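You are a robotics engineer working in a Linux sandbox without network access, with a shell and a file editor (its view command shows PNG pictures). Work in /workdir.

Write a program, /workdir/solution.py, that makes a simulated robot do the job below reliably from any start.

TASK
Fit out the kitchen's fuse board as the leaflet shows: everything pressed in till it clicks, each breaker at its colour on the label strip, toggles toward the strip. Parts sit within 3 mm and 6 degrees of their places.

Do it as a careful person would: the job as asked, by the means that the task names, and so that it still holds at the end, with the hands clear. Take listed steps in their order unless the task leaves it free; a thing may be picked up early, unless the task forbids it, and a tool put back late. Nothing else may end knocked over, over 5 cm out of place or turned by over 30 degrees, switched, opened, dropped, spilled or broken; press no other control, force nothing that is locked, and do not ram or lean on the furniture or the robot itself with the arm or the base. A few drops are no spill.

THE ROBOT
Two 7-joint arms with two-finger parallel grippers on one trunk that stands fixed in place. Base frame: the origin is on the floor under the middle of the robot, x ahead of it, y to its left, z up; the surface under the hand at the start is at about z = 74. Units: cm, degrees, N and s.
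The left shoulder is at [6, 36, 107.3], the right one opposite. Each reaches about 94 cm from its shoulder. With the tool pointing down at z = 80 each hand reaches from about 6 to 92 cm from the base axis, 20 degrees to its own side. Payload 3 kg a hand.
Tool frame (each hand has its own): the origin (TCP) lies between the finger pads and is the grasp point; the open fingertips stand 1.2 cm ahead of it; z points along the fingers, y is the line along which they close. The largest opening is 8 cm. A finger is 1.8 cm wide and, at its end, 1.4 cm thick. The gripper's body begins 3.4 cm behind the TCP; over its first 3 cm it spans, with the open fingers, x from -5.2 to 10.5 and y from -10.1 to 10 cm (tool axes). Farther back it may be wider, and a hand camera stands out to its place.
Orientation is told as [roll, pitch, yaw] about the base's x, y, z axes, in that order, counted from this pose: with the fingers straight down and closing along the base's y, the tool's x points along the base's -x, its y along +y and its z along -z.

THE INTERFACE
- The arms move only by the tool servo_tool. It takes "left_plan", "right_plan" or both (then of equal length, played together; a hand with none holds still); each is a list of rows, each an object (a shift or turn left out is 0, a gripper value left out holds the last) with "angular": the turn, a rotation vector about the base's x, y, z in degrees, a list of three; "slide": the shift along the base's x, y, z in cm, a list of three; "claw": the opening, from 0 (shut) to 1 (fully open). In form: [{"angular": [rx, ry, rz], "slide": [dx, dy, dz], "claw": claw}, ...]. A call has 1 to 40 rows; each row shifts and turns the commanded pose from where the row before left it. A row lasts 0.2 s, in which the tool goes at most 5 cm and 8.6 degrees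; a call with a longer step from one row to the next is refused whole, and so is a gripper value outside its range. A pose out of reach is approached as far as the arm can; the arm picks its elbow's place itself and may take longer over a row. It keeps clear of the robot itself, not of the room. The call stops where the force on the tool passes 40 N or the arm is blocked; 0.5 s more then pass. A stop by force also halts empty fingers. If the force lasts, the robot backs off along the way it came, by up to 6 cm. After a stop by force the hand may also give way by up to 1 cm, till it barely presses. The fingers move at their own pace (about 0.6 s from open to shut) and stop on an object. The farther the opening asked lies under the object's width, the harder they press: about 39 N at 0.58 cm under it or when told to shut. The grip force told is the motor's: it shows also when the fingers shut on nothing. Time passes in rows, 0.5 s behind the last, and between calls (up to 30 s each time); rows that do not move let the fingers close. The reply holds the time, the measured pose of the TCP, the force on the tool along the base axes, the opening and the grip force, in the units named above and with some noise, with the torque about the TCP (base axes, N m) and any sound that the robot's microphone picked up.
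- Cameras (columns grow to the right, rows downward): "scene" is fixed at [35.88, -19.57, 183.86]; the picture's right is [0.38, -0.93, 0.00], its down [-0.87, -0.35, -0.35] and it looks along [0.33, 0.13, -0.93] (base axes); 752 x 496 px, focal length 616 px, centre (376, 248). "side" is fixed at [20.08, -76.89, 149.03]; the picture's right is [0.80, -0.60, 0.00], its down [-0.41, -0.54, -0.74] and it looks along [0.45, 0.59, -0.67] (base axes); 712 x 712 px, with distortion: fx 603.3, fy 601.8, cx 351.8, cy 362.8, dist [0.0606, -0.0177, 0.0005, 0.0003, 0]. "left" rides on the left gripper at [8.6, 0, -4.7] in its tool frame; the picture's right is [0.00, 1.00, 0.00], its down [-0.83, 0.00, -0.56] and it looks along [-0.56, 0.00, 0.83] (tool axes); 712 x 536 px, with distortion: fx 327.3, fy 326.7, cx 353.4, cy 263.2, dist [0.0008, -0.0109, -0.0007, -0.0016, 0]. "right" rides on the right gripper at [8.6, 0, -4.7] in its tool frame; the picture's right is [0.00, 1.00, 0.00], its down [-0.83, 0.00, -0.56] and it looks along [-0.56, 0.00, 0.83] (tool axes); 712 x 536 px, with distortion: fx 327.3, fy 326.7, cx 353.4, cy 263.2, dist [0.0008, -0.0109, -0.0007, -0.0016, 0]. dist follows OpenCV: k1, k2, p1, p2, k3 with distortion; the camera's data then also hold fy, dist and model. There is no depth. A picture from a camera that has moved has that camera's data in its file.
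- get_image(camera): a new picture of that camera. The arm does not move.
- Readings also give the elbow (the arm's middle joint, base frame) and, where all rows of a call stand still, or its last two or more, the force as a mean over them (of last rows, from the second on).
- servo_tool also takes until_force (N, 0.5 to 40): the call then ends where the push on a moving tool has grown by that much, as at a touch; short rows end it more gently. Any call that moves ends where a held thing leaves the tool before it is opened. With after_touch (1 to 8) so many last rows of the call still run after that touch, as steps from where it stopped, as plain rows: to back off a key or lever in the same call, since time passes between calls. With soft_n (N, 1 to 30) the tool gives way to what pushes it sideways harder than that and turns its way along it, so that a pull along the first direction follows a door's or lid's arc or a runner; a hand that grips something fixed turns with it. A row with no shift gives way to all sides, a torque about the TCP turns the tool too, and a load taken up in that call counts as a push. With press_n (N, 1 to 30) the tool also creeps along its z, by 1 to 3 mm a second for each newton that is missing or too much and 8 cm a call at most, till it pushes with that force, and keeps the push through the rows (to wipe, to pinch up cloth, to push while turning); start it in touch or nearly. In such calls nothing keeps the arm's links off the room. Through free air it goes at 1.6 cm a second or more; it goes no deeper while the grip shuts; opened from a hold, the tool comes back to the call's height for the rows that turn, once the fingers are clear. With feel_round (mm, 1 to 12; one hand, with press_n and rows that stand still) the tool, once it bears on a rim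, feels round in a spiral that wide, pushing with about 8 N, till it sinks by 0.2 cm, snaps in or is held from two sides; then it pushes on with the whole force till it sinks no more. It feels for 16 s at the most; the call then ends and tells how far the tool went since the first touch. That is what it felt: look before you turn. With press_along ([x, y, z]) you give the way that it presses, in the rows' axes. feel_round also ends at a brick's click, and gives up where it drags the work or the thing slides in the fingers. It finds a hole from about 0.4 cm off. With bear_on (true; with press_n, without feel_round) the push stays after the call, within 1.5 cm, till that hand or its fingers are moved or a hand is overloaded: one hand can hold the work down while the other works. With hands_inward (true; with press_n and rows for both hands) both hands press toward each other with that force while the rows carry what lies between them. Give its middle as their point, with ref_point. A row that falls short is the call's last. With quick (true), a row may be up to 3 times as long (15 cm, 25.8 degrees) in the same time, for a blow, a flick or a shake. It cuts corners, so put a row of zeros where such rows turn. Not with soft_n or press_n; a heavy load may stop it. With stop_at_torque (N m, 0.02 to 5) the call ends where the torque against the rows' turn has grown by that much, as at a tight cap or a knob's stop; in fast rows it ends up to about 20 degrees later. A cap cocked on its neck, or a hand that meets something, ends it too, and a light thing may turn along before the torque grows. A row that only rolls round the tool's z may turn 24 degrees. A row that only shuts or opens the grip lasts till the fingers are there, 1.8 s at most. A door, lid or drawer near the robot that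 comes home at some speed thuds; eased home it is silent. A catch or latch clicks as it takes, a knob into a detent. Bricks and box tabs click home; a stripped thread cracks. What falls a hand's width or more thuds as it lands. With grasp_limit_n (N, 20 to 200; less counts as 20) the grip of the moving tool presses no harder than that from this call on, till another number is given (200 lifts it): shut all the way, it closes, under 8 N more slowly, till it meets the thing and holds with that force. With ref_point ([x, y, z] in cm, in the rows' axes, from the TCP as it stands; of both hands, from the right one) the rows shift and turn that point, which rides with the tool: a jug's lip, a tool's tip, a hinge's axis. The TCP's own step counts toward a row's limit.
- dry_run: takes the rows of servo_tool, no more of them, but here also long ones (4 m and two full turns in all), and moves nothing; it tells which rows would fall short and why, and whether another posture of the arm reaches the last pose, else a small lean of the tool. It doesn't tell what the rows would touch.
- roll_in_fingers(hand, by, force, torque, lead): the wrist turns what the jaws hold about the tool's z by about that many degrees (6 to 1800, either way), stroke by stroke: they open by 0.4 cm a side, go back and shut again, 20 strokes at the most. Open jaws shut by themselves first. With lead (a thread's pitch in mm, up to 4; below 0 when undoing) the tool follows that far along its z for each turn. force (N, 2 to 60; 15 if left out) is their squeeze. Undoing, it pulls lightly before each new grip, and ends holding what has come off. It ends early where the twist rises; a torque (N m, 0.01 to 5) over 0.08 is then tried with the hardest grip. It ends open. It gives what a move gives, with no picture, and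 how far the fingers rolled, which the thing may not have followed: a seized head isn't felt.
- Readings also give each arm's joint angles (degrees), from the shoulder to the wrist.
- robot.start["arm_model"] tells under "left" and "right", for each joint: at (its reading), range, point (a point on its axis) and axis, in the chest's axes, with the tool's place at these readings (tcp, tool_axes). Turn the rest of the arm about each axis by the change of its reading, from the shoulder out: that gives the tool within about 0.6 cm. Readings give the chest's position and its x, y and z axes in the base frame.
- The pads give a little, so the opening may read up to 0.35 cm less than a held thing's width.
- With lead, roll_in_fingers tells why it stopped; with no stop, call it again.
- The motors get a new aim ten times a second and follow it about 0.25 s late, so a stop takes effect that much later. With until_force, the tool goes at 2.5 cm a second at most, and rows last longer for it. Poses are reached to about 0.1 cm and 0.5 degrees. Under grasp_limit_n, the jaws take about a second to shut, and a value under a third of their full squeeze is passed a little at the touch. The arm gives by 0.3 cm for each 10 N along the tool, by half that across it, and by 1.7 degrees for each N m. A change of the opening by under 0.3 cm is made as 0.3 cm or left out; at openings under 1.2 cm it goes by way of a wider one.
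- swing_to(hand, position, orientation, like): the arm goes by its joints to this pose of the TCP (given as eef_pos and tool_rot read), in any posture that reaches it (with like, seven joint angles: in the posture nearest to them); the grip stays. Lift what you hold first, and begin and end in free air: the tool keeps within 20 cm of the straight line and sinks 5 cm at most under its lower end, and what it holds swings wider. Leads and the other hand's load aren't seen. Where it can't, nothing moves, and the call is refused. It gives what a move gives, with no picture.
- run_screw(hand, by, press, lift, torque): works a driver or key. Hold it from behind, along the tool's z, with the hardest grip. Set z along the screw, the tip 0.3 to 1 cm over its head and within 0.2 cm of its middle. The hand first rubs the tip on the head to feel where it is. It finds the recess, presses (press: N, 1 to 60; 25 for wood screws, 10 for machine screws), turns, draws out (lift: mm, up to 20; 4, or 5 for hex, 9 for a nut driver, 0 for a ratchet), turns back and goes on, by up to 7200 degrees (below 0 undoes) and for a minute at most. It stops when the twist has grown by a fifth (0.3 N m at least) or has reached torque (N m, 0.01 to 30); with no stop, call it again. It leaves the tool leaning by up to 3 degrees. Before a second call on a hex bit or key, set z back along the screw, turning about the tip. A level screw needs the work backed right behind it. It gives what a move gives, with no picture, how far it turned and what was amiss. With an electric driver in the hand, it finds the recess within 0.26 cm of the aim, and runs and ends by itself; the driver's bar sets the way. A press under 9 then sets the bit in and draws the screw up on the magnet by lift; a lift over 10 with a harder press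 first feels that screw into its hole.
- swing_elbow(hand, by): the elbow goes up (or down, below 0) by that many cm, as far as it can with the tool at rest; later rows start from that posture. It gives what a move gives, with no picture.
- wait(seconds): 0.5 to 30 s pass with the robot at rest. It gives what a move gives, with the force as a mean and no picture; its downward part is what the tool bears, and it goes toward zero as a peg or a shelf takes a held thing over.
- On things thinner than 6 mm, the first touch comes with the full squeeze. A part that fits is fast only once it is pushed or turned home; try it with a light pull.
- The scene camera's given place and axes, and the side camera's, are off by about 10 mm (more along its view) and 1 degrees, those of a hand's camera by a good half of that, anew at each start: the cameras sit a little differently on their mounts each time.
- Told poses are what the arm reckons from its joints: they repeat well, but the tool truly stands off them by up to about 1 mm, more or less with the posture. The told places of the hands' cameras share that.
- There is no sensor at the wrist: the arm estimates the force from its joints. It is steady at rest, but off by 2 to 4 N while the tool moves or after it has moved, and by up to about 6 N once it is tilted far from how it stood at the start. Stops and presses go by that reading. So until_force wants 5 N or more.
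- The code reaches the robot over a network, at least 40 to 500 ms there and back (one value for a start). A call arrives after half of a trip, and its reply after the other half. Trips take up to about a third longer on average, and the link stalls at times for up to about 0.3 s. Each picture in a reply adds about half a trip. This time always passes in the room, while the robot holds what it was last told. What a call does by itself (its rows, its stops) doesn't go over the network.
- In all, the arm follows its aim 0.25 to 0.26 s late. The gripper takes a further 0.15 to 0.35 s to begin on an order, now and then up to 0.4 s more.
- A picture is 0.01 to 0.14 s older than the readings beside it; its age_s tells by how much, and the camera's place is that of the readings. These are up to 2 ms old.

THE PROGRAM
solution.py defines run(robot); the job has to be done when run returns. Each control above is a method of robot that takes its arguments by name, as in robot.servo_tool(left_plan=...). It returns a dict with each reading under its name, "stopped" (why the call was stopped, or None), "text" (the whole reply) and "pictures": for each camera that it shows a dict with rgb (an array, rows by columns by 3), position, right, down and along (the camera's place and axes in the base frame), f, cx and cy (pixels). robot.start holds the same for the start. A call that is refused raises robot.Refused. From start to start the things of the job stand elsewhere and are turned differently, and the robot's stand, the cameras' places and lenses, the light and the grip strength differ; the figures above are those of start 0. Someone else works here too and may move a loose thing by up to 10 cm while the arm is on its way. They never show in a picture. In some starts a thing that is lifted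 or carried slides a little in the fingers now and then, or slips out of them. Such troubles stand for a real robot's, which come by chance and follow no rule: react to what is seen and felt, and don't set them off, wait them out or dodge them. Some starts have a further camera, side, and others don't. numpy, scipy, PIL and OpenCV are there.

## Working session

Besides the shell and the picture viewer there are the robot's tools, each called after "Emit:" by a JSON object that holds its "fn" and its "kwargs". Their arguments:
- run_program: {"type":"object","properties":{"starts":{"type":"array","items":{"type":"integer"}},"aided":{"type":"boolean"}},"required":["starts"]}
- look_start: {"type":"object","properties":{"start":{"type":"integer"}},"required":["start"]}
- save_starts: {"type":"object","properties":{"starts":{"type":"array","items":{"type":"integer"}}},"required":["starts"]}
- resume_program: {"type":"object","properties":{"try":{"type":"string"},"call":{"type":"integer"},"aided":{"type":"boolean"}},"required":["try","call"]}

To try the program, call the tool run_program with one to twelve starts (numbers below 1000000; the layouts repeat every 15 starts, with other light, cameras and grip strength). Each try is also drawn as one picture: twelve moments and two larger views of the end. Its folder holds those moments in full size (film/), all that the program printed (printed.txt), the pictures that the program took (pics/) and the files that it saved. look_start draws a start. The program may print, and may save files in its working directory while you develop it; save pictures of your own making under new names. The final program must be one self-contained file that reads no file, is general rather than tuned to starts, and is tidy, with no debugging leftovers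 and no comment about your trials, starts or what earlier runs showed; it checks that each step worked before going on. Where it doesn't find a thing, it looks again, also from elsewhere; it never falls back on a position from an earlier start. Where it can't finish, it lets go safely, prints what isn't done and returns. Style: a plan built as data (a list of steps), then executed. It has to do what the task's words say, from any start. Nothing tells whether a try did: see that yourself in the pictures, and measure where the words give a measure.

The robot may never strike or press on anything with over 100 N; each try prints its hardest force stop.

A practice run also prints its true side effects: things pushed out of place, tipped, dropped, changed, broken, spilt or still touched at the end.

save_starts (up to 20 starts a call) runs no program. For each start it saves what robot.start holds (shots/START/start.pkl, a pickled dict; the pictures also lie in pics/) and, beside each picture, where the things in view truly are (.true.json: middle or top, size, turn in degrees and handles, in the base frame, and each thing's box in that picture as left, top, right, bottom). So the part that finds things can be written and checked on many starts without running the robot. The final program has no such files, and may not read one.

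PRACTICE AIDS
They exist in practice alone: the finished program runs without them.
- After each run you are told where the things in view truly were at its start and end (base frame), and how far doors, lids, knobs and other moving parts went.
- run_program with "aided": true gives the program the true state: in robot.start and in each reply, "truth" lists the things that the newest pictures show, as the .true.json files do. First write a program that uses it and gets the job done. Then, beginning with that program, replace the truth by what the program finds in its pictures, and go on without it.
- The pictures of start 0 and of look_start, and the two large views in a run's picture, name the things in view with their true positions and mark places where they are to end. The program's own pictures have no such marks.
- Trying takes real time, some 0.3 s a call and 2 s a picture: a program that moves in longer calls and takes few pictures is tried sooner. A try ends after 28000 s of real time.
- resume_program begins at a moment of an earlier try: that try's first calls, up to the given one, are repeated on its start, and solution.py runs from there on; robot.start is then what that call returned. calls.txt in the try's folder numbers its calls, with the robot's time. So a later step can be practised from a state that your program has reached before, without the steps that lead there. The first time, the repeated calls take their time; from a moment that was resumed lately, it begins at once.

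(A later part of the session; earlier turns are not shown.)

```bash
cd /workdir; cat src/10_geometry.py src/20_shapes.py src/50_arm.py
```

```text
"""Fits out a fuse board with grommets, bars and breakers, each pressed in till it clicks.

The cameras find the board, read its label strip and find the parts. The leaflet's steps are then listed
as data and carried out one by one. Lengths are in cm and angles in degrees, in the robot's base frame.
"""
import itertools
from contextlib import suppress
from dataclasses import dataclass, replace

import cv2
import numpy as np
from scipy import ndimage
from scipy.spatial.transform import Rotation

# ---------------------------------------------------------------- geometry

TABLE_Z = 74.0
UP = np.array([0.0, 0.0, 1.0])
CORNERS = np.array(list(itertools.product((-1.0, 1.0), repeat=3)))
BOX_EDGES = [(a, b) for a, b in itertools.combinations(CORNERS, 2) if (a != b).sum() == 1]


def frame(shift=(0, 0, 0), turn=(0, 0, 0)):
    """A 4x4 pose (or a stack of them) from a shift and a rotation vector in degrees."""
    shift, turn = np.broadcast_arrays(np.asarray(shift, float), np.asarray(turn, float))
    pose = np.tile(np.eye(4), shift.shape[:-1] + (1, 1))
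    pose[..., :3, :3] = Rotation.from_rotvec(np.radians(turn).reshape(-1, 3)).as_matrix().reshape(turn.shape + (3,))
    pose[..., :3, 3] = shift
    return pose


def flat(x, y, yaw=0.0, z=TABLE_Z):
    return frame((x, y, z), (0, 0, yaw))


def apply(pose, points):
    return np.asarray(points, float) @ pose[:3, :3].T + pose[:3, 3]


def nudged(pose, change, pivot=None):
    """The pose shifted by change[:3] and turned by change[3:] about a point, in base axes."""
    pivot = pose[:3, 3] if pivot is None else pivot
    change = np.asarray(change, float)
    return frame(pivot + change[..., :3], change[..., 3:]) @ frame(-pivot) @ pose


def raised(pose, height):
    return frame(height * UP) @ pose


def turn_between(start, end):
    return np.degrees(Rotation.from_matrix(end[:3, :3] @ start[:3, :3].T).as_rotvec())


def yaw_of(pose):
    return np.degrees(np.arctan2(pose[1, 0] - pose[0, 1], pose[0, 0] + pose[1, 1]))


def unit(vectors):
    return vectors / np.maximum(np.linalg.norm(vectors, axis=-1, keepdims=True), 1e-9)


@dataclass
class Solids:
    """Oriented boxes; one marked round is the cylinder inside its box."""
    mid: np.ndarray
    axes: np.ndarray
    half: np.ndarray
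    round: np.ndarray

    @staticmethod
    def of(spans, round_ones=False):
        """From rows of (x0, x1, y0, y1, z0, z1)."""
        spans = np.array(spans, float).reshape(-1, 3, 2)
        return Solids(spans.mean(2), np.tile(np.eye(3), (len(spans), 1, 1)),
                      abs(spans[..., 1] - spans[..., 0]) / 2, np.full(len(spans), round_ones))

    def __add__(self, other):
        return Solids(*(np.concatenate(pair) for pair in zip(vars(self).values(), vars(other).values())))

    def __len__(self):
        return len(self.mid)

    def __getitem__(self, which):
        return Solids(*(values[which] for values in vars(self).values()))

    def at(self, poses):
        """The solids at a pose, or a copy of them at each of a stack of poses."""
        poses = poses.reshape(-1, 1, 4, 4)
        turns = poses[..., :3, :3]
        mid = (turns @ self.mid[..., None])[..., 0] + poses[..., :3, 3]
        return Solids(mid.reshape(-1, 3), (turns @ self.axes).reshape(-1, 3, 3),
                      np.tile(self.half, (len(poses), 1)), np.tile(self.round, len(poses)))

    def grown(self, margin):
        return Solids(self.mid, self.axes, np.maximum(self.half + margin, 1e-3), self.round)

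    def corners(self):
        return (self.mid[:, None] + (CORNERS * self.half[:, None]) @ self.axes.transpose(0, 2, 1)).reshape(-1, 3)

    def contains(self, points):
        local = (points[None] - self.mid[:, None]) @ self.axes / self.half[:, None]
        outside_round = self.round[:, None] & (np.hypot(local[..., 0], local[..., 1]) > 1)
        return ((abs(local) < 1).all(2) & ~outside_round).any(0)

    def entry(self, origin, rays):
        """For each solid and ray, the multiple of the ray at which it enters (inf if it misses)."""
        start = (origin - self.mid)[:, None] @ self.axes
        along = rays @ self.axes + 1e-9
        middle, spread = -start / along, self.half[:, None] / abs(along)
        near, far = (middle - spread).max(2), (middle + spread).min(2)
        for i in np.flatnonzero(self.round):
            p, d = start[i, 0, :2], along[i, :, :2]
            a, b = (d * d).sum(1), d @ p
            root = np.sqrt(np.maximum(b * b - a * (p @ p - self.half[i, 0] ** 2), 0))
            near[i], far[i] = np.maximum(near[i], (-b - root) / a), np.minimum(far[i], (root - b) / a)
        return np.where((near < far) & (far > 0), near, np.inf)

    def hides(self, origin, points):
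        return (self.entry(origin, points - origin) < 1).any(0)

    def gaps(self, other, enough):
        """Each box's clearance from the other boxes by separating axes (below 0: overlap), at most `enough`."""
        if len(self) > 2000:
            return np.concatenate([self[first:first + 2000].gaps(other, enough) for first in range(0, len(self), 2000)])
        extent = [(abs(s.axes) * s.half[:, None]).sum(2) for s in (self, other)]
        offset = other.mid[None] - self.mid[:, None]
        i, j = np.nonzero((abs(offset) < extent[0][:, None] + extent[1][None] + enough).all(2))
        a, b = self.axes[i].transpose(0, 2, 1), other.axes[j].transpose(0, 2, 1)
        lines = unit(np.concatenate([a, b, np.cross(a[:, :, None], b[:, None]).reshape(-1, 9, 3)], 1))
        reach = sum((abs(lines @ s.axes[k]) * s.half[k][:, None]).sum(2) for s, k in ((self, i), (other, j)))
        apart = abs((lines * offset[i, j][:, None]).sum(2)) - reach
        gaps = np.full(len(self), float(enough))
        np.minimum.at(gaps, i, np.where(abs(lines).sum(2) > 0.5, apart, -np.inf).max(1))
        return gaps


NOTHING = Solids.of([])

# ------------------------------------------------------------------ shapes
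# Every shape has x toward the back of the board, y to the left and z up, as it is when fitted.

MATERIALS = ("wood", "grey", "black", "red", "orange", "green", "blue", "purple", "brass")
WOOD = MATERIALS.index("wood")
PITCH = 1.8
RAIL_X, RIB_X, HOLE_X, STRIP_X = -3.5, 3.6, 8.2, -8.65
ROW_YS = (10, 0, -10)  # of the holes and of the ribs, from left to right
FLOOR, RAIL_TOP, RIM = 1.55, 2.3, 4.0
NOTCH_X, NOTCH_Z = 1.8, 0.42  # the corner of the notch that a module has underneath for the rail


def line(start, end, facing=(0, 0, 0), also_facing=(0, 0, 0), count=None):
    """Outline samples, as rows of point, tangent and two directions that the eye must lie toward."""
    start, end = np.array(start, float), np.array(end, float)
    count = count or round(np.clip(np.linalg.norm(end - start) / 0.2, 2, 10))
    points = start + (end - start) * (np.arange(count)[:, None] + 0.5) / count
    return np.stack(np.broadcast_arrays(points, unit(end - start), facing, also_facing), 1)


def circle(centre, radius, outward=0, upward=0, count=32):
    angle = np.arange(count) * 2 * np.pi / count
    out = np.c_[np.cos(angle), np.sin(angle), np.zeros(count)]
    return np.stack(np.broadcast_arrays(np.add(centre, radius * out), np.cross(UP, out), outward * out, upward * UP), 1)


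def flanks(radius, bottom, top):
    """The upright lines that bound a cylinder, for each side that it can be seen from."""
    out = circle(0, 1, count=24)[:, 0]
    return [line(radius * unit(a + b) + bottom * UP, radius * unit(a + b) + top * UP, side * a, -side * b, 4)
            for a, b in zip(out, np.roll(out, 1, 0)) for side in (1, -1)]


def creases_of(mid, half, is_round):
    """Sparse samples of a solid's edges, as rows of point, tangent and the normals of the faces that meet there."""
    if is_round:
        return [circle(mid + side * half * UP, half[0], 1, side, 16) for side in (1, -1)]
    return [line(mid + a * half, mid + b * half, *np.diag(a)[a == b], count=round(half[a != b][0] * 2 + 0.1) or 1)
            for a, b in BOX_EDGES]


def skin_of(mid, half, is_round, spacing):
    """Surface samples, as rows of point and of normal times area."""
    rows = []
    for axis, side in itertools.product([2] if is_round else range(3), (-1, 1)):
        counts = np.maximum(1, np.round(2 * half / spacing)).astype(int)
        counts[axis] = 1
        grid = (2 * np.indices(counts).reshape(3, -1).T + 1) / counts - 1
        grid[:, axis] = side
        area = 4 * half.prod() / half[axis] / len(grid)
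        rows += [(mid + g * half, side * area * np.eye(3)[axis])
                 for g in grid if not is_round or np.hypot(*g[:2]) < 1]
    if is_round:
        count = round(2 * np.pi * half[0] / spacing)
        rows += [(point, out * 4 * np.pi * half[0] * half[2] / count)
                 for point, _, out, _ in circle(mid, half[0], 1, count=count)]
    return np.array(rows)


class Shape:
    """Solids with a material each. The thing is told by the first material, whose middle is its anchor."""

    def __init__(self, blocks, outline=None, marks=(), round_ones=False, spacing=0.75):
        self.solids = Solids.of([block[1:] for block in blocks], round_ones)
        self.materials = np.array([MATERIALS.index(block[0]) for block in blocks])
        self.core, corners = self.solids.grown(-0.04), self.solids.corners()
        self.centre = (corners.min(0) + corners.max(0)) / 2
        each = list(zip(self.solids.mid, self.solids.half, self.solids.round))
        outline = outline or [line(mid + a * half, mid + b * half) for mid, half, _ in each for a, b in BOX_EDGES]
        edges = np.concatenate(outline)
        self.outline = np.concatenate([edges, *marks])
        creases = np.concatenate([crease for solid in each for crease in creases_of(*solid)])
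        beside = 0.05 * (creases[:, 2] - creases[:, 3])
        buried = self.solids.contains(creases[:, 0] + beside) | self.solids.contains(creases[:, 0] - beside)
        self.creases = creases[~buried]
        skins = [skin_of(*solid, np.minimum(spacing, 1.5 * np.median(solid[1]))) for solid in each]
        skins = [s[~self.solids.contains(s[:, 0] + 0.05 * unit(s[:, 1]))] for s in skins]
        self.skin = np.concatenate(skins)
        self.hull = np.r_[self.skin[::2, 0], edges[::2, 0]]
        self.skin_materials = np.repeat(self.materials, [len(s) for s in skins])
        self.anchor = self.skin[self.skin_materials == self.materials[0], 0].mean(0)
        self.skin[self.skin_materials == MATERIALS.index("brass"), 1] *= (0.3, 0.3, 0)  # its top looks much like wood


def module_shape(colour, units):
    side = units * PITCH / 2 - 0.05
    blocks = [("grey" if colour == "white" else colour, -2.23, 2.23, -side, side, 4.62, 6.6),
              ("grey", -4.07, 4.07, -side, side, NOTCH_Z, 4.62),
              ("grey", -4.07, -NOTCH_X, -side, side, 0, NOTCH_Z),
              ("grey", NOTCH_X, 4.07, -side, side, 0, NOTCH_Z)]
    if colour != "white":
        blocks.append(("grey" if units > 1 else "black", -1.48, -0.74, 0.25 - side, side - 0.25, 6.6, 7.27))
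    shape = Shape(blocks)
    shape.outline[:, 0, 2] = shape.outline[:, 0, 2].clip(0.13)  # its feet are rounded
    return shape


def bar_shape(colour):
    screws = [circle((0, 0.9 * i, 2.72), 0.24, count=8) for i in range(-3, 4)]
    return Shape([(colour, -0.69, 0.69, -3.47, 3.47, 0, 1.87), ("brass", -0.37, 0.37, -3.26, 3.26, 1.87, 2.5)],
                 marks=screws, spacing=(0.35, 0.8, 0.6))


def grommet_shape():
    outline = [circle(1.65 * UP, 1.48, -side, side, 48) for side in (1, -1)]
    outline += [circle(0.7 * UP, 1.47, side, side, 48) for side in (1, -1)]
    outline += [circle(0.08 * UP, 0.95, 1), circle(0.08 * UP, 0.95, -1, -1)]
    marks = [circle(1.76 * UP, 0.79, count=16), *flanks(1.48, 0.8, 1.55), *flanks(0.95, 0.1, 0.7)]
    return Shape([("black", -1.48, 1.48, -1.48, 1.48, 0.7, 1.65), ("black", -0.95, 0.95, -0.95, 0.95, 0, 0.7)],
                 outline, marks, round_ones=True, spacing=0.45)


def board_shape():
    blocks = [("grey", -11, 11, -17, 17, 1.16, FLOOR),
              ("grey", -11, -8.36, -17, 17, FLOOR, RIM + 0.1),
              ("grey", 10.75, 11, -17, 17, FLOOR, RIM),
              ("grey", RAIL_X - 1.75, RAIL_X + 1.75, -14.46, 14.46, FLOOR, RAIL_TOP)]
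    outline = []
    for s in (-1, 1):
        blocks += [("grey", -11, 11, s * 16.75, s * 17, FLOOR, RIM),
                   ("grey", RAIL_X - 2.2, RAIL_X + 2.2, s * 14.46, s * 15.24, FLOOR, RIM + 0.05),
                   ("wood", -12.5, 12.5, s * 13, s * 16, 0, 1.16)]
        for height, facing in ((RIM, -s), (1.16, s)):
            outline += [line((s * 11, -17, height), (s * 11, 17, height), (facing, 0, 0), count=42),
                        line((-11, s * 17, height), (11, s * 17, height), (0, facing, 0), count=37)]
        outline += [line((RAIL_X + s * 1.71, -14, RAIL_TOP), (RAIL_X + s * 1.71, 14, RAIL_TOP), (-s, 0, 0), count=35),
                    line((STRIP_X + s * 0.285, -14.4, RIM + 0.1), (STRIP_X + s * 0.285, 14.4, RIM + 0.1), count=32)]
    for y in ROW_YS:
        blocks.append(("grey", RIB_X - 0.2, RIB_X + 0.2, y - 2, y + 2, FLOOR, 2.15))
        outline.append(circle((HOLE_X, y, FLOOR), 1.0, 1))
        outline += [line((RIB_X - 0.15, end, 1.95), (RIB_X + 0.15, end, 1.95), count=3) for end in (y - 2.02, y + 2.02)]
    shape = Shape(blocks, outline, spacing=3.0)
    shape.outline[:, 0, 2] -= 0.06  # its edges are rounded
    shape.core.mid = shape.core.mid - 0.06 * UP
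    return shape


def hand_at(tools, opening, closing_to=None):
    """The hand's solids at each tool pose. With closing_to, the fingers also fill their way to that opening."""
    hands = HAND.at(tools)
    closing_to = opening if closing_to is None else closing_to
    middle, travel = (np.broadcast_to(opening + sign * closing_to, tools.shape[:-2]).ravel() for sign in (1, -1))
    hands.mid += hands.axes[..., 1] * np.outer(middle / 4, FINGER_SIDES).reshape(-1, 1)
    hands.half[:, 1] += np.outer(travel / 4, abs(FINGER_SIDES)).ravel()
    return hands


# In the tool frame: three pieces of each shut finger, then the body, its upper part, the camera and the wrist.
FINGER = ((0.9, 0, 1.4, -0.9, 1.2), (1.0, 0.8, 2.0, -2.1, -0.9), (1.05, 0.6, 2.7, -3.4, -2.1))
HAND = Solids.of([(-x, x, side * inner, side * outer, z0, z1) for x, inner, outer, z0, z1 in FINGER for side in (-1, 1)]
                 + [(-2.2, 2.2, -10.1, 10.1, -6.4, -3.4), (-2.6, 2.6, -10.3, 10.3, -10.5, -5.6),
                    (-5.2, 10.8, -1.7, 1.7, -10.5, -5.0), (-4.8, 4.8, -4.8, 4.8, -26, -9.5)])
FINGER_SIDES = np.sign(HAND.mid[:, 1])
MODULE_UNITS = {"red": 2, "black": 2, "purple": 1, "blue": 1, "orange": 1, "green": 1, "white": 1}
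SHAPES = {f"{colour} module": module_shape(colour, units) for colour, units in MODULE_UNITS.items()}
SHAPES.update({f"{colour} bar": bar_shape(colour) for colour in ("green", "blue")})
SHAPES["grommet"] = grommet_shape()
BOARD = board_shape()
# What looks unlike the rest of the tray: its label strip, its end stops and its holes.
BOARD_MARKINGS = (Solids.of([(STRIP_X - 0.3, STRIP_X + 0.3, -15, 15, RIM, RIM + 0.1)]
                            + [(RAIL_X - 2.2, RAIL_X + 2.2, s * 14.46, s * 15.24, FLOOR, RIM) for s in (-1, 1)])
                  + Solids.of([(HOLE_X - 1, HOLE_X + 1, y - 1, y + 1, 1.16, FLOOR) for y in ROW_YS], True)).grown(0.15)
LEAFLET = Shape([("grey", 0, 0.3, -21, 21, 0, 31.5)], spacing=2.0)
LEAFLET_FOOT = Solids.of([(0.5, 20, -21, 21, 0, 0.5)])
LEAFLET_LEAN = frame(turn=(0, 28, 0))


# -------------------------------------------------------------------- arms

DOWN = np.diag([-1.0, 1.0, -1.0, 1.0])
FULL_OPENING = 8.0
FULL_STRETCH = 71.8  # from the shoulder to the middle of the wrist
RESTING_JOINTS = [-38, -17, 0, 143, 0, 54, -38]
CAMERA_IN_TOOL = np.array([8.6, 0, -4.7])
GAZE_IN_TOOL = np.array([-0.44, 0, 0.9])
FOREARM = Solids.of([(-4, 12, -5.5, 13, -5.2, 5.2)])  # its end at the wrist, which stands out to the inner side
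ELBOW_DRIFTS = (-20, 0, 20)


class Trouble(Exception):
    """A step did not go as it should."""


def tool_at(position, heading=0.0, lean=(0, 0, 0)):
    """The tool pointing down, turned to a heading and then leant by a level rotation vector."""
    return frame(position, lean) @ frame(turn=np.multiply.outer(heading, UP)) @ DOWN


def tilt_of(tools):
    return np.degrees(np.arccos(np.clip(-tools[..., 2, 2], -1, 1)))


class Arm:
    """What one arm can reach, and its moves."""

    def __init__(self, robot, side):
        self.robot, self.side, self.state = robot, side, robot.start
        self.shoulder = np.add(robot.start["chest position"], robot.start["arm_model"][side]["point"][0])
        self.outward = np.sign(self.shoulder[1])
        self.rest = tool_at(self.shoulder + (34, 27 * self.outward, -4))
        self.clicked = False

    def reading(self, name):
        return self.state[f"{self.side}_{name}"]

    @property
    def pose(self):
        turn = Rotation.from_euler("xyz", self.reading("tool_rot"), degrees=True).as_rotvec(degrees=True)
        return frame(self.reading("eef_pos"), turn) @ DOWN

    def wrist(self, tools, forearm=None):
        """The wrist's middle as seen from the shoulder, and the axis that it bends about, which never flips over."""
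        along = tools[..., :3, 2]
        flange = tools[..., :3, 3] - 20.7 * along - self.shoulder
        hinge = unit(np.cross(along, flange))
        if forearm is not None:
            bend = np.cross(along, forearm)
            hinge = unit(bend + hinge * np.maximum(0.3 - (bend * hinge).sum(-1, keepdims=True), 0))
        return flange - 8.8 * np.cross(hinge, along), hinge

    def stretch(self, tools):
        return np.linalg.norm(self.wrist(tools)[0], axis=-1)

    def forearm(self, tools):
        """The forearm's end at each of a row of tool poses, once for each side that the elbow may drift to."""
        line, stretch = unit(self.wrist(tools)[0])[:, None], self.stretch(tools)[:, None, None]
        dip = np.radians(12) + np.arccos(np.minimum((stretch ** 2 + 476) / (78.6 * stretch), 1))
        aside, drifts = unit(np.cross(UP, line)), np.radians(ELBOW_DRIFTS)[:, None]
        downward = np.cross(aside, line) * np.cos(drifts) + aside * np.sin(drifts)
        wrist, hinge = self.wrist(tools[:, None], line * np.cos(dip) + downward * np.sin(dip))
        across = unit(np.cross(hinge, wrist))
        poses = frame(self.shoulder + wrist)
        poses[..., :3, :3] = np.stack([np.cross(hinge, across), self.outward * hinge, across], -1)
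        return FOREARM.at(poses)

    def solids(self, tools, opening, closing_to):
        """The hand at each of a row of tool poses, with some room round its body, and then the forearms."""
        hands = hand_at(tools, opening, closing_to)
        return hands.grown(np.tile(0.2 * (FINGER_SIDES == 0), len(tools))[:, None]) + self.forearm(tools)

    def aimed_at(self, target, heading, height, tilt=0):
        """The tool's pose, as far as it is in reach, that aims the camera at a point from this much higher."""
        tool = tool_at((0, 0, 0), heading) @ frame(turn=(0, tilt, 0))
        gaze = tool[:3, :3] @ GAZE_IN_TOOL
        tool[:3, 3] = target + gaze * height / gaze[2] - tool[:3, :3] @ CAMERA_IN_TOOL
        return self.drawn_in(tool, 70)

    def bearing(self, tools):
        """The tools' lean, their heading on the turn that the last joint allows, and that joint's twist."""
        along, place = tools[..., :3, 2], tools[..., :3, 3] - self.shoulder
        lean = unit(np.cross(along, UP)) * tilt_of(tools)[..., None]
        level = frame(turn=-lean) @ tools @ DOWN
        heading = np.degrees(np.arctan2(level[..., 1, 0], level[..., 0, 0]))
        azimuth = np.degrees(np.arctan2(place[..., 1], place[..., 0]))
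        twist = (self.outward * (azimuth - heading) + 135) % 360 - 180
        return lean, azimuth - self.outward * (twist + 45), twist

    def strain(self, tools):
        """How awkward each tool pose is for this arm; inf if out of its reach."""
        tilt, stretch, twist = tilt_of(tools), self.stretch(tools), self.bearing(tools)[2]
        strain = (tilt / 30) ** 2 + np.exp(1.4 * np.minimum(stretch - 70.3, 2)) + (twist / 150) ** 8
        strain += (np.maximum(50 - stretch, 0) * tilt / 150) ** 2
        return np.where((tilt < 62) & (stretch < FULL_STRETCH) & (abs(twist) < 158), strain, np.inf)

    def drawn_in(self, tools, stretch):
        """The tool poses, shifted toward the shoulder where they would stretch the arm farther than this."""
        for _ in range(6):
            excess = np.maximum(self.stretch(tools) - stretch, 0)[..., None]
            tools = frame(excess * unit((self.shoulder - tools[..., :3, 3]) * (1, 1, 0))) @ tools
        return tools

    def path(self, *waypoints):
        """Poses about a row apart through the waypoints, turning the way that the wrist can."""
        poses = [waypoints[0][None]]
        for ends in map(np.array, zip(waypoints, waypoints[1:])):
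            lean, heading, _ = self.bearing(ends)
            start, end = np.c_[ends[:, :3, 3], heading, lean]
            count = max(np.linalg.norm((end - start)[:3]) / 3.5, np.linalg.norm((end - start)[3:]) / 7)
            steps = np.linspace(start, end, int(count) + 2)[1:]
            tools = tool_at(steps[:, :3], steps[:, 3], steps[:, 4:])
            poses.append(self.drawn_in(tools, max(70.5, *self.stretch(ends))))
        return np.concatenate(poses)

    def can_follow(self, *waypoints):
        """Asks the robot whether the tool can go on from where it is through the waypoints."""
        poses = self.path(self.pose, *waypoints)
        poses = poses[np.linspace(0, len(poses) - 1, min(len(poses), 40)).round().astype(int)]
        rows = [{"slide": (b[:3, 3] - a[:3, 3]).tolist(), "angular": turn_between(a, b).tolist()}
                for a, b in zip(poses, poses[1:])]
        try:
            return "fall short" not in self.robot.dry_run(**{f"{self.side}_plan": rows})["text"]
        except self.robot.Refused:
            return False

    def play(self, rows, **options):
        """Runs the rows; returns why they were stopped, or None."""
        for first in range(0, len(rows), 40):
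            try:
                self.state = self.robot.servo_tool(**{f"{self.side}_plan": rows[first:first + 40]}, **options)
            except self.robot.Refused as refusal:
                raise Trouble(f"a move was refused ({refusal})") from refusal
            if "snap" in self.state["text"]:
                self.clicked = True
            elif "left the tool" in (self.state["stopped"] or ""):
                raise Trouble("the part left the fingers")
            if self.state["stopped"]:
                break
        return self.state["stopped"]

    def follow(self, poses, stride=4.5, **options):
        rows = []
        for a, b in zip(poses, poses[1:]):
            slide, turn = b[:3, 3] - a[:3, 3], turn_between(a, b)
            count = int(max(np.linalg.norm(slide) / stride, np.linalg.norm(turn) / 8)) + 1
            rows += [{"slide": (slide / count).tolist(), "angular": (turn / count).tolist()}] * count
        return self.play(rows + [{}], **options)

    def go(self, *waypoints, within=0.4, **options):
        """Moves through the waypoints, and on till the tool is this near the last."""
        for remaining in (waypoints, waypoints[-1:], waypoints[-1:]):
            if self.follow(self.path(self.pose, *remaining), **options):
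                raise Trouble("the hand met something on its way")
            miss = np.linalg.norm(self.pose[:3, 3] - waypoints[-1][:3, 3])
            miss = max(miss, np.linalg.norm(turn_between(self.pose, waypoints[-1])) / 6)
            if miss < within:
                return
        if miss > within + 0.3:
            raise Trouble("the arm did not get there")

    def raise_elbow(self):
        """Takes back the sideways drift of the elbow that long moves leave."""
        if abs(self.reading("joint angles")[2]) > 15:
            with suppress(self.robot.Refused):
                self.state = self.robot.swing_elbow(hand=self.side, by=20)

    def retire(self):
        """Goes out of the way, and into a plain posture."""
        if np.linalg.norm(self.pose[:3, 3] - self.rest[:3, 3]) > 2:
            self.go(raised(self.pose, max(TABLE_Z + 22 - self.pose[2, 3], 0)), self.rest, within=2)
        if abs(self.reading("joint angles")[2]) > 35:
            with suppress(self.robot.Refused):
                self.state = self.robot.swing_to(hand=self.side, position=self.rest[:3, 3].tolist(),
                                                 orientation=[0, 0, 0], like=RESTING_JOINTS)

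    def lower(self, tool, stride=0.25):
        """Goes slowly down toward a pose till it touches something; returns whether it did."""
        return bool(self.follow(np.array([self.pose, tool]), stride, until_force=6))

    def lift(self):
        """Rises clear in one row, which also takes back the give of a press."""
        self.play([{"slide": [0, 0, 4.5]}, {}])

    def feel(self):
        """Feels round, bearing lightly on a rim, till the held part sinks."""
        self.play([{}] * 3, press_n=8, press_along=[0, 0, -1], feel_round=3)

    def press(self):
        """Presses straight down with a firm grip, yielding sideways, and then harder if nothing has clicked."""
        self.open(0)
        self.play([{}] * 10, press_n=30, press_along=[0, 0, -1], soft_n=3)
        if not self.clicked:
            self.play([{"slide": [0, 0, -0.2]}] * 4 + [{}])

    def drag(self, shift):
        """Bears lightly on what is under the fingertips and draws it along."""
        count = int(np.linalg.norm(shift) / 0.3) + 1
        self.play([{}] * 3 + [{"slide": (shift / count).tolist()}] * count + [{}], press_n=8, press_along=[0, 0, -1])

    def open(self, opening):
        """Sets the fingers this far apart; 0 grips."""
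        self.play([{"claw": min(opening / FULL_OPENING, 1.0)}, {}, {}])

    @property
    def holding(self):
        return self.reading("finger_force") > 10 and self.reading("opening") > 0.4
```

```bash
cd /workdir; cat src/70_bench.py
```

```text
# ------------------------------------------------- what stands where, as seen

# Where each hand looks from: its aim's distance to its own side of the board, heading inward, height and tilt.
TOUR = ((33, -90, 32, 0), (33, 0, 32, 0), (33, 90, 32, 0),
        (4, 70, 26, 0), (0, 0, 26, 0), (0, -90, 26, 0), (0, -170, 26, 20))
BELOW_THE_TOP = Solids.of([(-1e3, 1e3, -1e3, 1e3, 0, TABLE_Z - 1)])
TALLEST_PART = Solids.of([(0, 200, -200, 200, TABLE_Z - 5, TABLE_Z + 7.3)])
WAYS_INWARD = list(itertools.product((6, 11), (-6, -3, 0, 3, 6), [0]))  # out from between a part's neighbours
# How a held part may have moved: across the pads, downward and swung about them. The slightest come first.
SLIDES = sorted(itertools.product((0, -0.7, 0.7), (0, -0.4, 0.4, 0.8, 1.2, 1.6), (0, -12, 12)),
                key=lambda slide: np.linalg.norm(np.divide(slide, (0.5, 1, 8))))


class Bench:
    """The board, the leaflet and the parts, kept up to date from the cameras."""

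    def __init__(self, robot):
        self.robot, self.rng = robot, np.random.default_rng(0)
        self.arms = [Arm(robot, side) for side in ("right", "left")]
        self.board, self.table, self.leaflet = None, None, NOTHING
        self.mounts, self.palettes = {}, {}
        self.loose, self.fitted = [], []

    @property
    def ground(self):
        return TABLE + BOARD.solids[:1].at(self.board)

    @property
    def fixed(self):
        return BOARD.solids[1:].at(self.board) + self.leaflet + solids_of(self.fitted)

    def things(self, *without):
        return self.fixed + solids_of(part for part in self.loose if part not in without)

    def make_room_for(self, arm):
        for other in self.arms:
            if other is not arm:
                other.retire()

    def look(self, arm):
        picture = self.robot.get_image(camera=arm.side)["pictures"][arm.side]
        view = View(arm.side, picture, hand_at(arm.pose, arm.reading("opening") + 0.6)[:6].grown(0.2))
        view.correct(self.mounts.get(arm.side, np.zeros(6)))
        return view

    def travel(self, arm, tool):
        """Brings the empty hand above a pose, at the least height that clears everything on the way."""
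        obstacles = self.things() + TALLEST_PART
        for height in np.arange(tool[2, 3] + 3, TABLE_Z + 36, 0.7):
            waypoints = raised(arm.pose, max(height - arm.pose[2, 3], 0)), raised(tool, height - tool[2, 3])
            path = arm.path(*waypoints)
            if (hand_at(path, FULL_OPENING, 0) + arm.forearm(path)).gaps(obstacles, 1).min() >= 1:
                arm.go(*waypoints)
                return arm.raise_elbow()
        raise Trouble("there is no clear way")

    def way_over(self, move, path):
        """The tool's path, raised in one hump that just lets the held part pass over everything; or None."""
        obstacles, lifts = self.things(move.part) + TABLE, np.arange(0, 28, 0.7)
        tools = raised(path[:, None], lifts[:, None]).reshape(-1, 4, 4)
        moving = (hand_at(tools, FULL_OPENING, 0), move.arm.forearm(tools),
                  move.part.shape.solids.grown(0.6).at(tools @ np.linalg.inv(move.grip)))
        gaps = np.concatenate([solids.gaps(obstacles, 1).reshape(len(path), len(lifts), -1) for solids in moving], 2)
        blocked = gaps.min(2) < 1
        if blocked[:, -1].any():
            return None
        heights = ndimage.maximum_filter1d(path[:, 2, 3] + (blocked * (lifts + 0.7)).max(1), 3)
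        heights = np.minimum(np.maximum.accumulate(heights), np.maximum.accumulate(heights[::-1])[::-1])
        return raised(path, (heights - path[:, 2, 3])[:, None])

    def hazard(self, move, way):
        """How long a way is, counting much more where the held part is high up near the table's edge."""
        places = (np.r_[[move.arm.pose], way] @ np.linalg.inv(move.grip))[:, :3, 3]
        falling_off = np.exp(-self.table.margin(places) / (1.5 + 0.4 * abs(places[:, 2] - TABLE_Z)))
        return np.linalg.norm(np.diff(places, axis=0), axis=1) @ (0.01 + falling_off[1:])

    def carry(self, move, tool):
        """Brings a held part above a pose: low, and keeping away from the table's edge."""
        arm, ends = move.arm, (move.arm.pose, raised(tool, 3))
        straight = arm.path(*ends)
        bends = straight[len(straight) * np.array([1, 2, 4, 5]) // 6]
        bends[:, 0, 3] = max(end[0, 3] for end in ends)
        bends = arm.drawn_in(np.r_[bends, frame(WAYS_INWARD) @ ends[0]], 70)
        paths = [straight] + [arm.path(ends[0], bend, ends[1]) for bend in bends[np.isfinite(arm.strain(bends))]]
        ways = [way for way in (self.way_over(move, path) for path in paths) if way is not None]
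        if not ways:
            raise Trouble("there is no clear way")
        arm.go(*min(ways, key=lambda way: self.hazard(move, way)))
        arm.raise_elbow()

    def look_from(self, arm, target, heading, height, tilt=0):
        """Takes a picture from high up, with the camera aimed at a point of the table."""
        tool = arm.aimed_at((*target[:2], TABLE_Z + 1), heading, height, tilt)
        self.make_room_for(arm)
        if arm.follow(arm.path(arm.pose, raised(arm.pose, max(tool[2, 3] - arm.pose[2, 3], 0)), tool)):
            raise Trouble("the hand met something on its way")
        arm.raise_elbow()
        return self.look(arm)

    def tour(self, turn=0):
        """Pictures of the board and of both its sides, from all round."""
        views = []
        for arm in self.arms:
            arm.open(FULL_OPENING)
            for aside, heading, height, tilt in TOUR:
                target = apply(self.board, (0, arm.outward * aside, 0))
                views.append(self.look_from(arm, target, arm.outward * (heading + turn), height, tilt))
        return views

    def close_ups(self, point):
        """Pictures of a point from near by, from as many sides as the nearer arm can get to."""
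        arm, views = min(self.arms, key=lambda arm: np.linalg.norm(point - arm.shoulder)), []
        azimuth = np.degrees(np.arctan2(*(point - arm.shoulder)[1::-1]))
        self.make_room_for(arm)
        for turn in (180, 90, 0, -90):
            with suppress(Trouble):
                self.travel(arm, raised(arm.aimed_at(point, azimuth - arm.outward * turn, 13), -3))
                views.append(self.look(arm))
        return views

    def overviews(self):
        """Pictures that may show the whole board: from the fixed cameras, then from each hand."""
        self.make_room_for(None)
        for camera in ("scene", "side"):
            if camera in self.robot.start["pictures"]:
                yield View(camera, self.robot.get_image(camera=camera)["pictures"][camera])
        for arm in self.arms:
            yield self.look_from(arm, (arm.shoulder[0] + 68, 12 * arm.outward), 0, 45)

    def place_board(self, views):
        """Places the board and calibrates the hands' cameras on it; returns whether both saw it well."""
        sightings = {}
        for within in (4.8, 0):
            for view in sorted(views, key=lambda view: np.linalg.norm(view.eye - self.board[:3, 3])):
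                seen = sight_board(view, self.board, min(within, 1.2) if view.camera in self.mounts else within)
                if seen is not None:
                    sightings[view] = seen
                    self.board, self.mounts = calibrate(sightings)
                    for other in views:
                        other.correct(self.mounts.get(other.camera, np.zeros(6)))
        return all(sum(view.camera == arm.side for view in sightings) >= 3 for arm in self.arms)

    def find_board(self):
        """Seeks the board from afar and then looks at it from all round. Returns the pictures taken."""
        for overview in self.overviews():
            self.board, self.mounts = match_board(overview), {}
            if self.board is not None:
                views = self.tour()
                if self.place_board(views):
                    return views
        raise Trouble("the board was not found")

    def evidence(self, views, parts=()):
        """The pictures, with the fixed things and these loose parts accounted for."""
        evidence = [Evidence(view, self.palettes[view.camera]) for view in views]
        for seen in evidence:
            if self.table:
                seen.explain(self.table.top, [WOOD])
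                seen.explain(BELOW_THE_TOP)
            seen.explain(BOARD.solids.at(self.board), BOARD.materials)
            seen.explain(BOARD_MARKINGS.at(self.board) + self.leaflet)
            for part in (*self.fitted, *parts):
                seen.explain(part.solids, part.shape.materials)
        return evidence

    def learn_colours(self, views, labels=()):
        for arm in self.arms:
            own_views = [view for view in views if view.camera == arm.side]
            self.palettes[arm.side] = learn_palette(own_views, self.board, labels)

    def learn_room(self, views):
        """Finds the colours, the leaflet and the table in the first pictures."""
        self.learn_colours(views)
        self.leaflet = find_leaflet(self.evidence(views), self.board, self.rng).grown(0.25)
        self.table = find_table(self.evidence(views), self.board)

    def read_labels(self, views):
        """The labels of the strip, read again from near by if need be. They also show how the colours look."""
        labels = read_strip(self.evidence(views), self.board)
        if not labels:
            near = [view for y in (-8, 8) for view in self.close_ups(apply(self.board, (STRIP_X, y, RIM)))]
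            labels = near and read_strip(self.evidence(near), self.board)
        if not labels:
            raise Trouble("the label strip could not be read")
        self.learn_colours(views, labels)
        return labels

    def find_standing(self, kind, evidence):
        """The best match for a part that stands on the table."""
        blockers = self.things().grown(0.1)
        places = likely_places(kind, evidence, self.table.grid[None] + SHAPES[kind].anchor[2] * UP, 3)
        return max((fit_standing(kind, place, evidence, blockers, self.rng) for place in places),
                   key=lambda part: part.quality, default=None)

    def find_anyhow(self, kind, evidence):
        """Seeks a part that may lie anyhow, and looks closely at the likeliest places till it is found."""
        grid, blockers = self.table.grid, self.things().grown(0.1)
        relief = Relief(grid, self.ground + self.things())
        points = grid + (relief.under(grid) - TABLE_Z + np.arange(0.8, 6, 1.2)[:, None, None])[..., None] * UP
        guesses = [fit_anyhow(kind, place, evidence, blockers, self.rng, relief)
                   for place in likely_places(kind, evidence, points, 6)]
        if all(guess.quality < 0.6 for guess in guesses):
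            guesses.append(comb_board(kind, self.board, evidence, blockers, self.rng, relief))
        guesses.sort(key=lambda guess: -guess.quality)
        return next(filter(None, (self.inspect(guess, evidence) for guess in guesses[:3])), None)

    def inspect(self, guess, evidence=()):
        """The part as close-ups show it, lying anyhow near where it is thought to be; None if they don't."""
        evidence = [*self.evidence(self.close_ups(guess.centre), self.loose), *evidence]
        if not evidence:
            return None
        blockers, relief = self.things().grown(0.1), Relief(self.table.grid, self.ground + self.things())
        part = fit_anyhow(guess.kind, apply(guess.pose, guess.shape.anchor), evidence, blockers, self.rng, relief)
        same = settle(guess, best_views(evidence, guess.centre), blockers, FREE_SPREAD / 2)
        part = same if 0.85 * same.quality > part.quality else part
        return part if part.quality > (0.18 if part.sort == "module" else 0.4) else None

    def find_again(self, part, guess):
        """Sees how a part has come to lie that was pushed or tipped into about this pose."""
        self.loose.remove(part)
        found = self.inspect(Part(part.kind, guess))
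        self.loose.append(found or part)
        if not found:
            raise Trouble(f"the {part.kind} is not where it was left")

    def find_parts(self, views, kinds, untouched):
        """Confirms the standing parts and seeks the rest, the most colourful first. Returns the kinds not found."""
        evidence, known, self.loose = self.evidence(views), self.loose, []
        missing = sorted(kinds, key=lambda kind: (kind == "white module", kind in ("black module", "grommet")))

        def accept(part, enough):
            if part and part.quality > enough and part.kind in missing:
                missing.remove(part.kind)
                self.loose.append(part)
                for seen in evidence:
                    seen.explain(part.solids, part.shape.materials)

        for part in known:
            if part.standing:
                blockers = (self.fixed + solids_of(other for other in known if other is not part)).grown(0.1)
                accept(settle(part, best_views(evidence, part.centre), blockers, (0.3, 0.3, 0, 0, 0, 5)), 0.35)
        for kind in list(missing) if untouched else []:
            accept(self.find_standing(kind, evidence), 0.35)
        for kind in list(missing):
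            accept(self.find_anyhow(kind, evidence), 0)
        return missing

    def survey(self, kinds, first_views=None):
        """Finds the loose parts, looking again from other sides for any that is missing."""
        views = first_views or self.tour()
        if self.find_parts(views, kinds, untouched=bool(first_views)):
            self.find_parts(views + self.tour(turn=-30), kinds, untouched=False)

    def check_place(self, arm, part):
        """Refines where a part is by a look from just above it; returns whether it was seen there."""
        view, blockers, fits = self.look(arm), self.things(part), []
        spread = (0.4, 0.4, 0, 0, 0, 4) if part.level else (0.25, 0.25, 0.25, 3, 3, 3)
        for shift in sorted(itertools.product((0, -0.7, 0.7), (0, -0.7, 0.7), [0]), key=np.linalg.norm):
            start = frame(shift) @ part.pose
            fits.append(refine(part.shape, start, [view], blockers, spread, (0.5, 0.35, 0.25, 0.15, 0.15)))
            if fits[-1][1] > 0.7:
                break
        pose, share = max(fits, key=lambda fit: fit[1])
        if share < 0.58:
            return False
        reverse = part.has_toggle and toggle_lead(Part(part.kind, pose), [view], blockers) < -0.15
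        part.pose = pose @ HALF_TURN if reverse else pose
        return True

    def check_hold(self, arm, view, part, grip):
        """The grip on a held part as the picture shows it. It takes a clearly better fit to believe in a slide."""
        tool, fits, wide = arm.pose, [], (0.35, 0.25, 0.15, 0.1, 0.1)
        for (shift, drop, swing), reaches in [((0, 0, 0), (0.12, 0.1, 0.1))] + [(slide, wide) for slide in SLIDES]:
            start = frame((shift, 0, 0) - drop * tool[2, :3] * (1, 0, 1), (0, swing, 0)) @ np.linalg.inv(grip)
            values, share = fit_outline(part.shape, [view], lambda v: tool @ frame(v[:3], v[3:]) @ start,
                                        (0.25, 0.05, 0.25, 0.7, 3, 0.7), reaches)
            held = frame(values[:3], values[3:]) @ start
            change = np.linalg.norm((held @ grip)[:3, 3]) + np.linalg.norm(turn_between(np.eye(4), held @ grip)) / 12
            fits.append((share - 0.04 * change - 0.16 * (change > 0.3), share, held))
            if len(fits) > 1 and max(fit[0] for fit in fits) > 0.76:
                break
        _, share, held = max(fits, key=lambda fit: fit[0])
        if share < 0.5:
            raise Trouble(f"the {part.kind} is not held as it was taken")
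        return np.linalg.inv(held)

    def check_seat(self, view, seat, blockers):
        """The seat as this picture shows the board around it."""
        values, _ = fit_outline(BOARD, [view], lambda v: nudged(self.board, v, seat[:3, 3]),
                                (0.1, 0.1, 0.04, 0.1, 0.1, 0.15), (0.3, 0.2, 0.15, 0.1), blockers)
        return nudged(seat, values)
```

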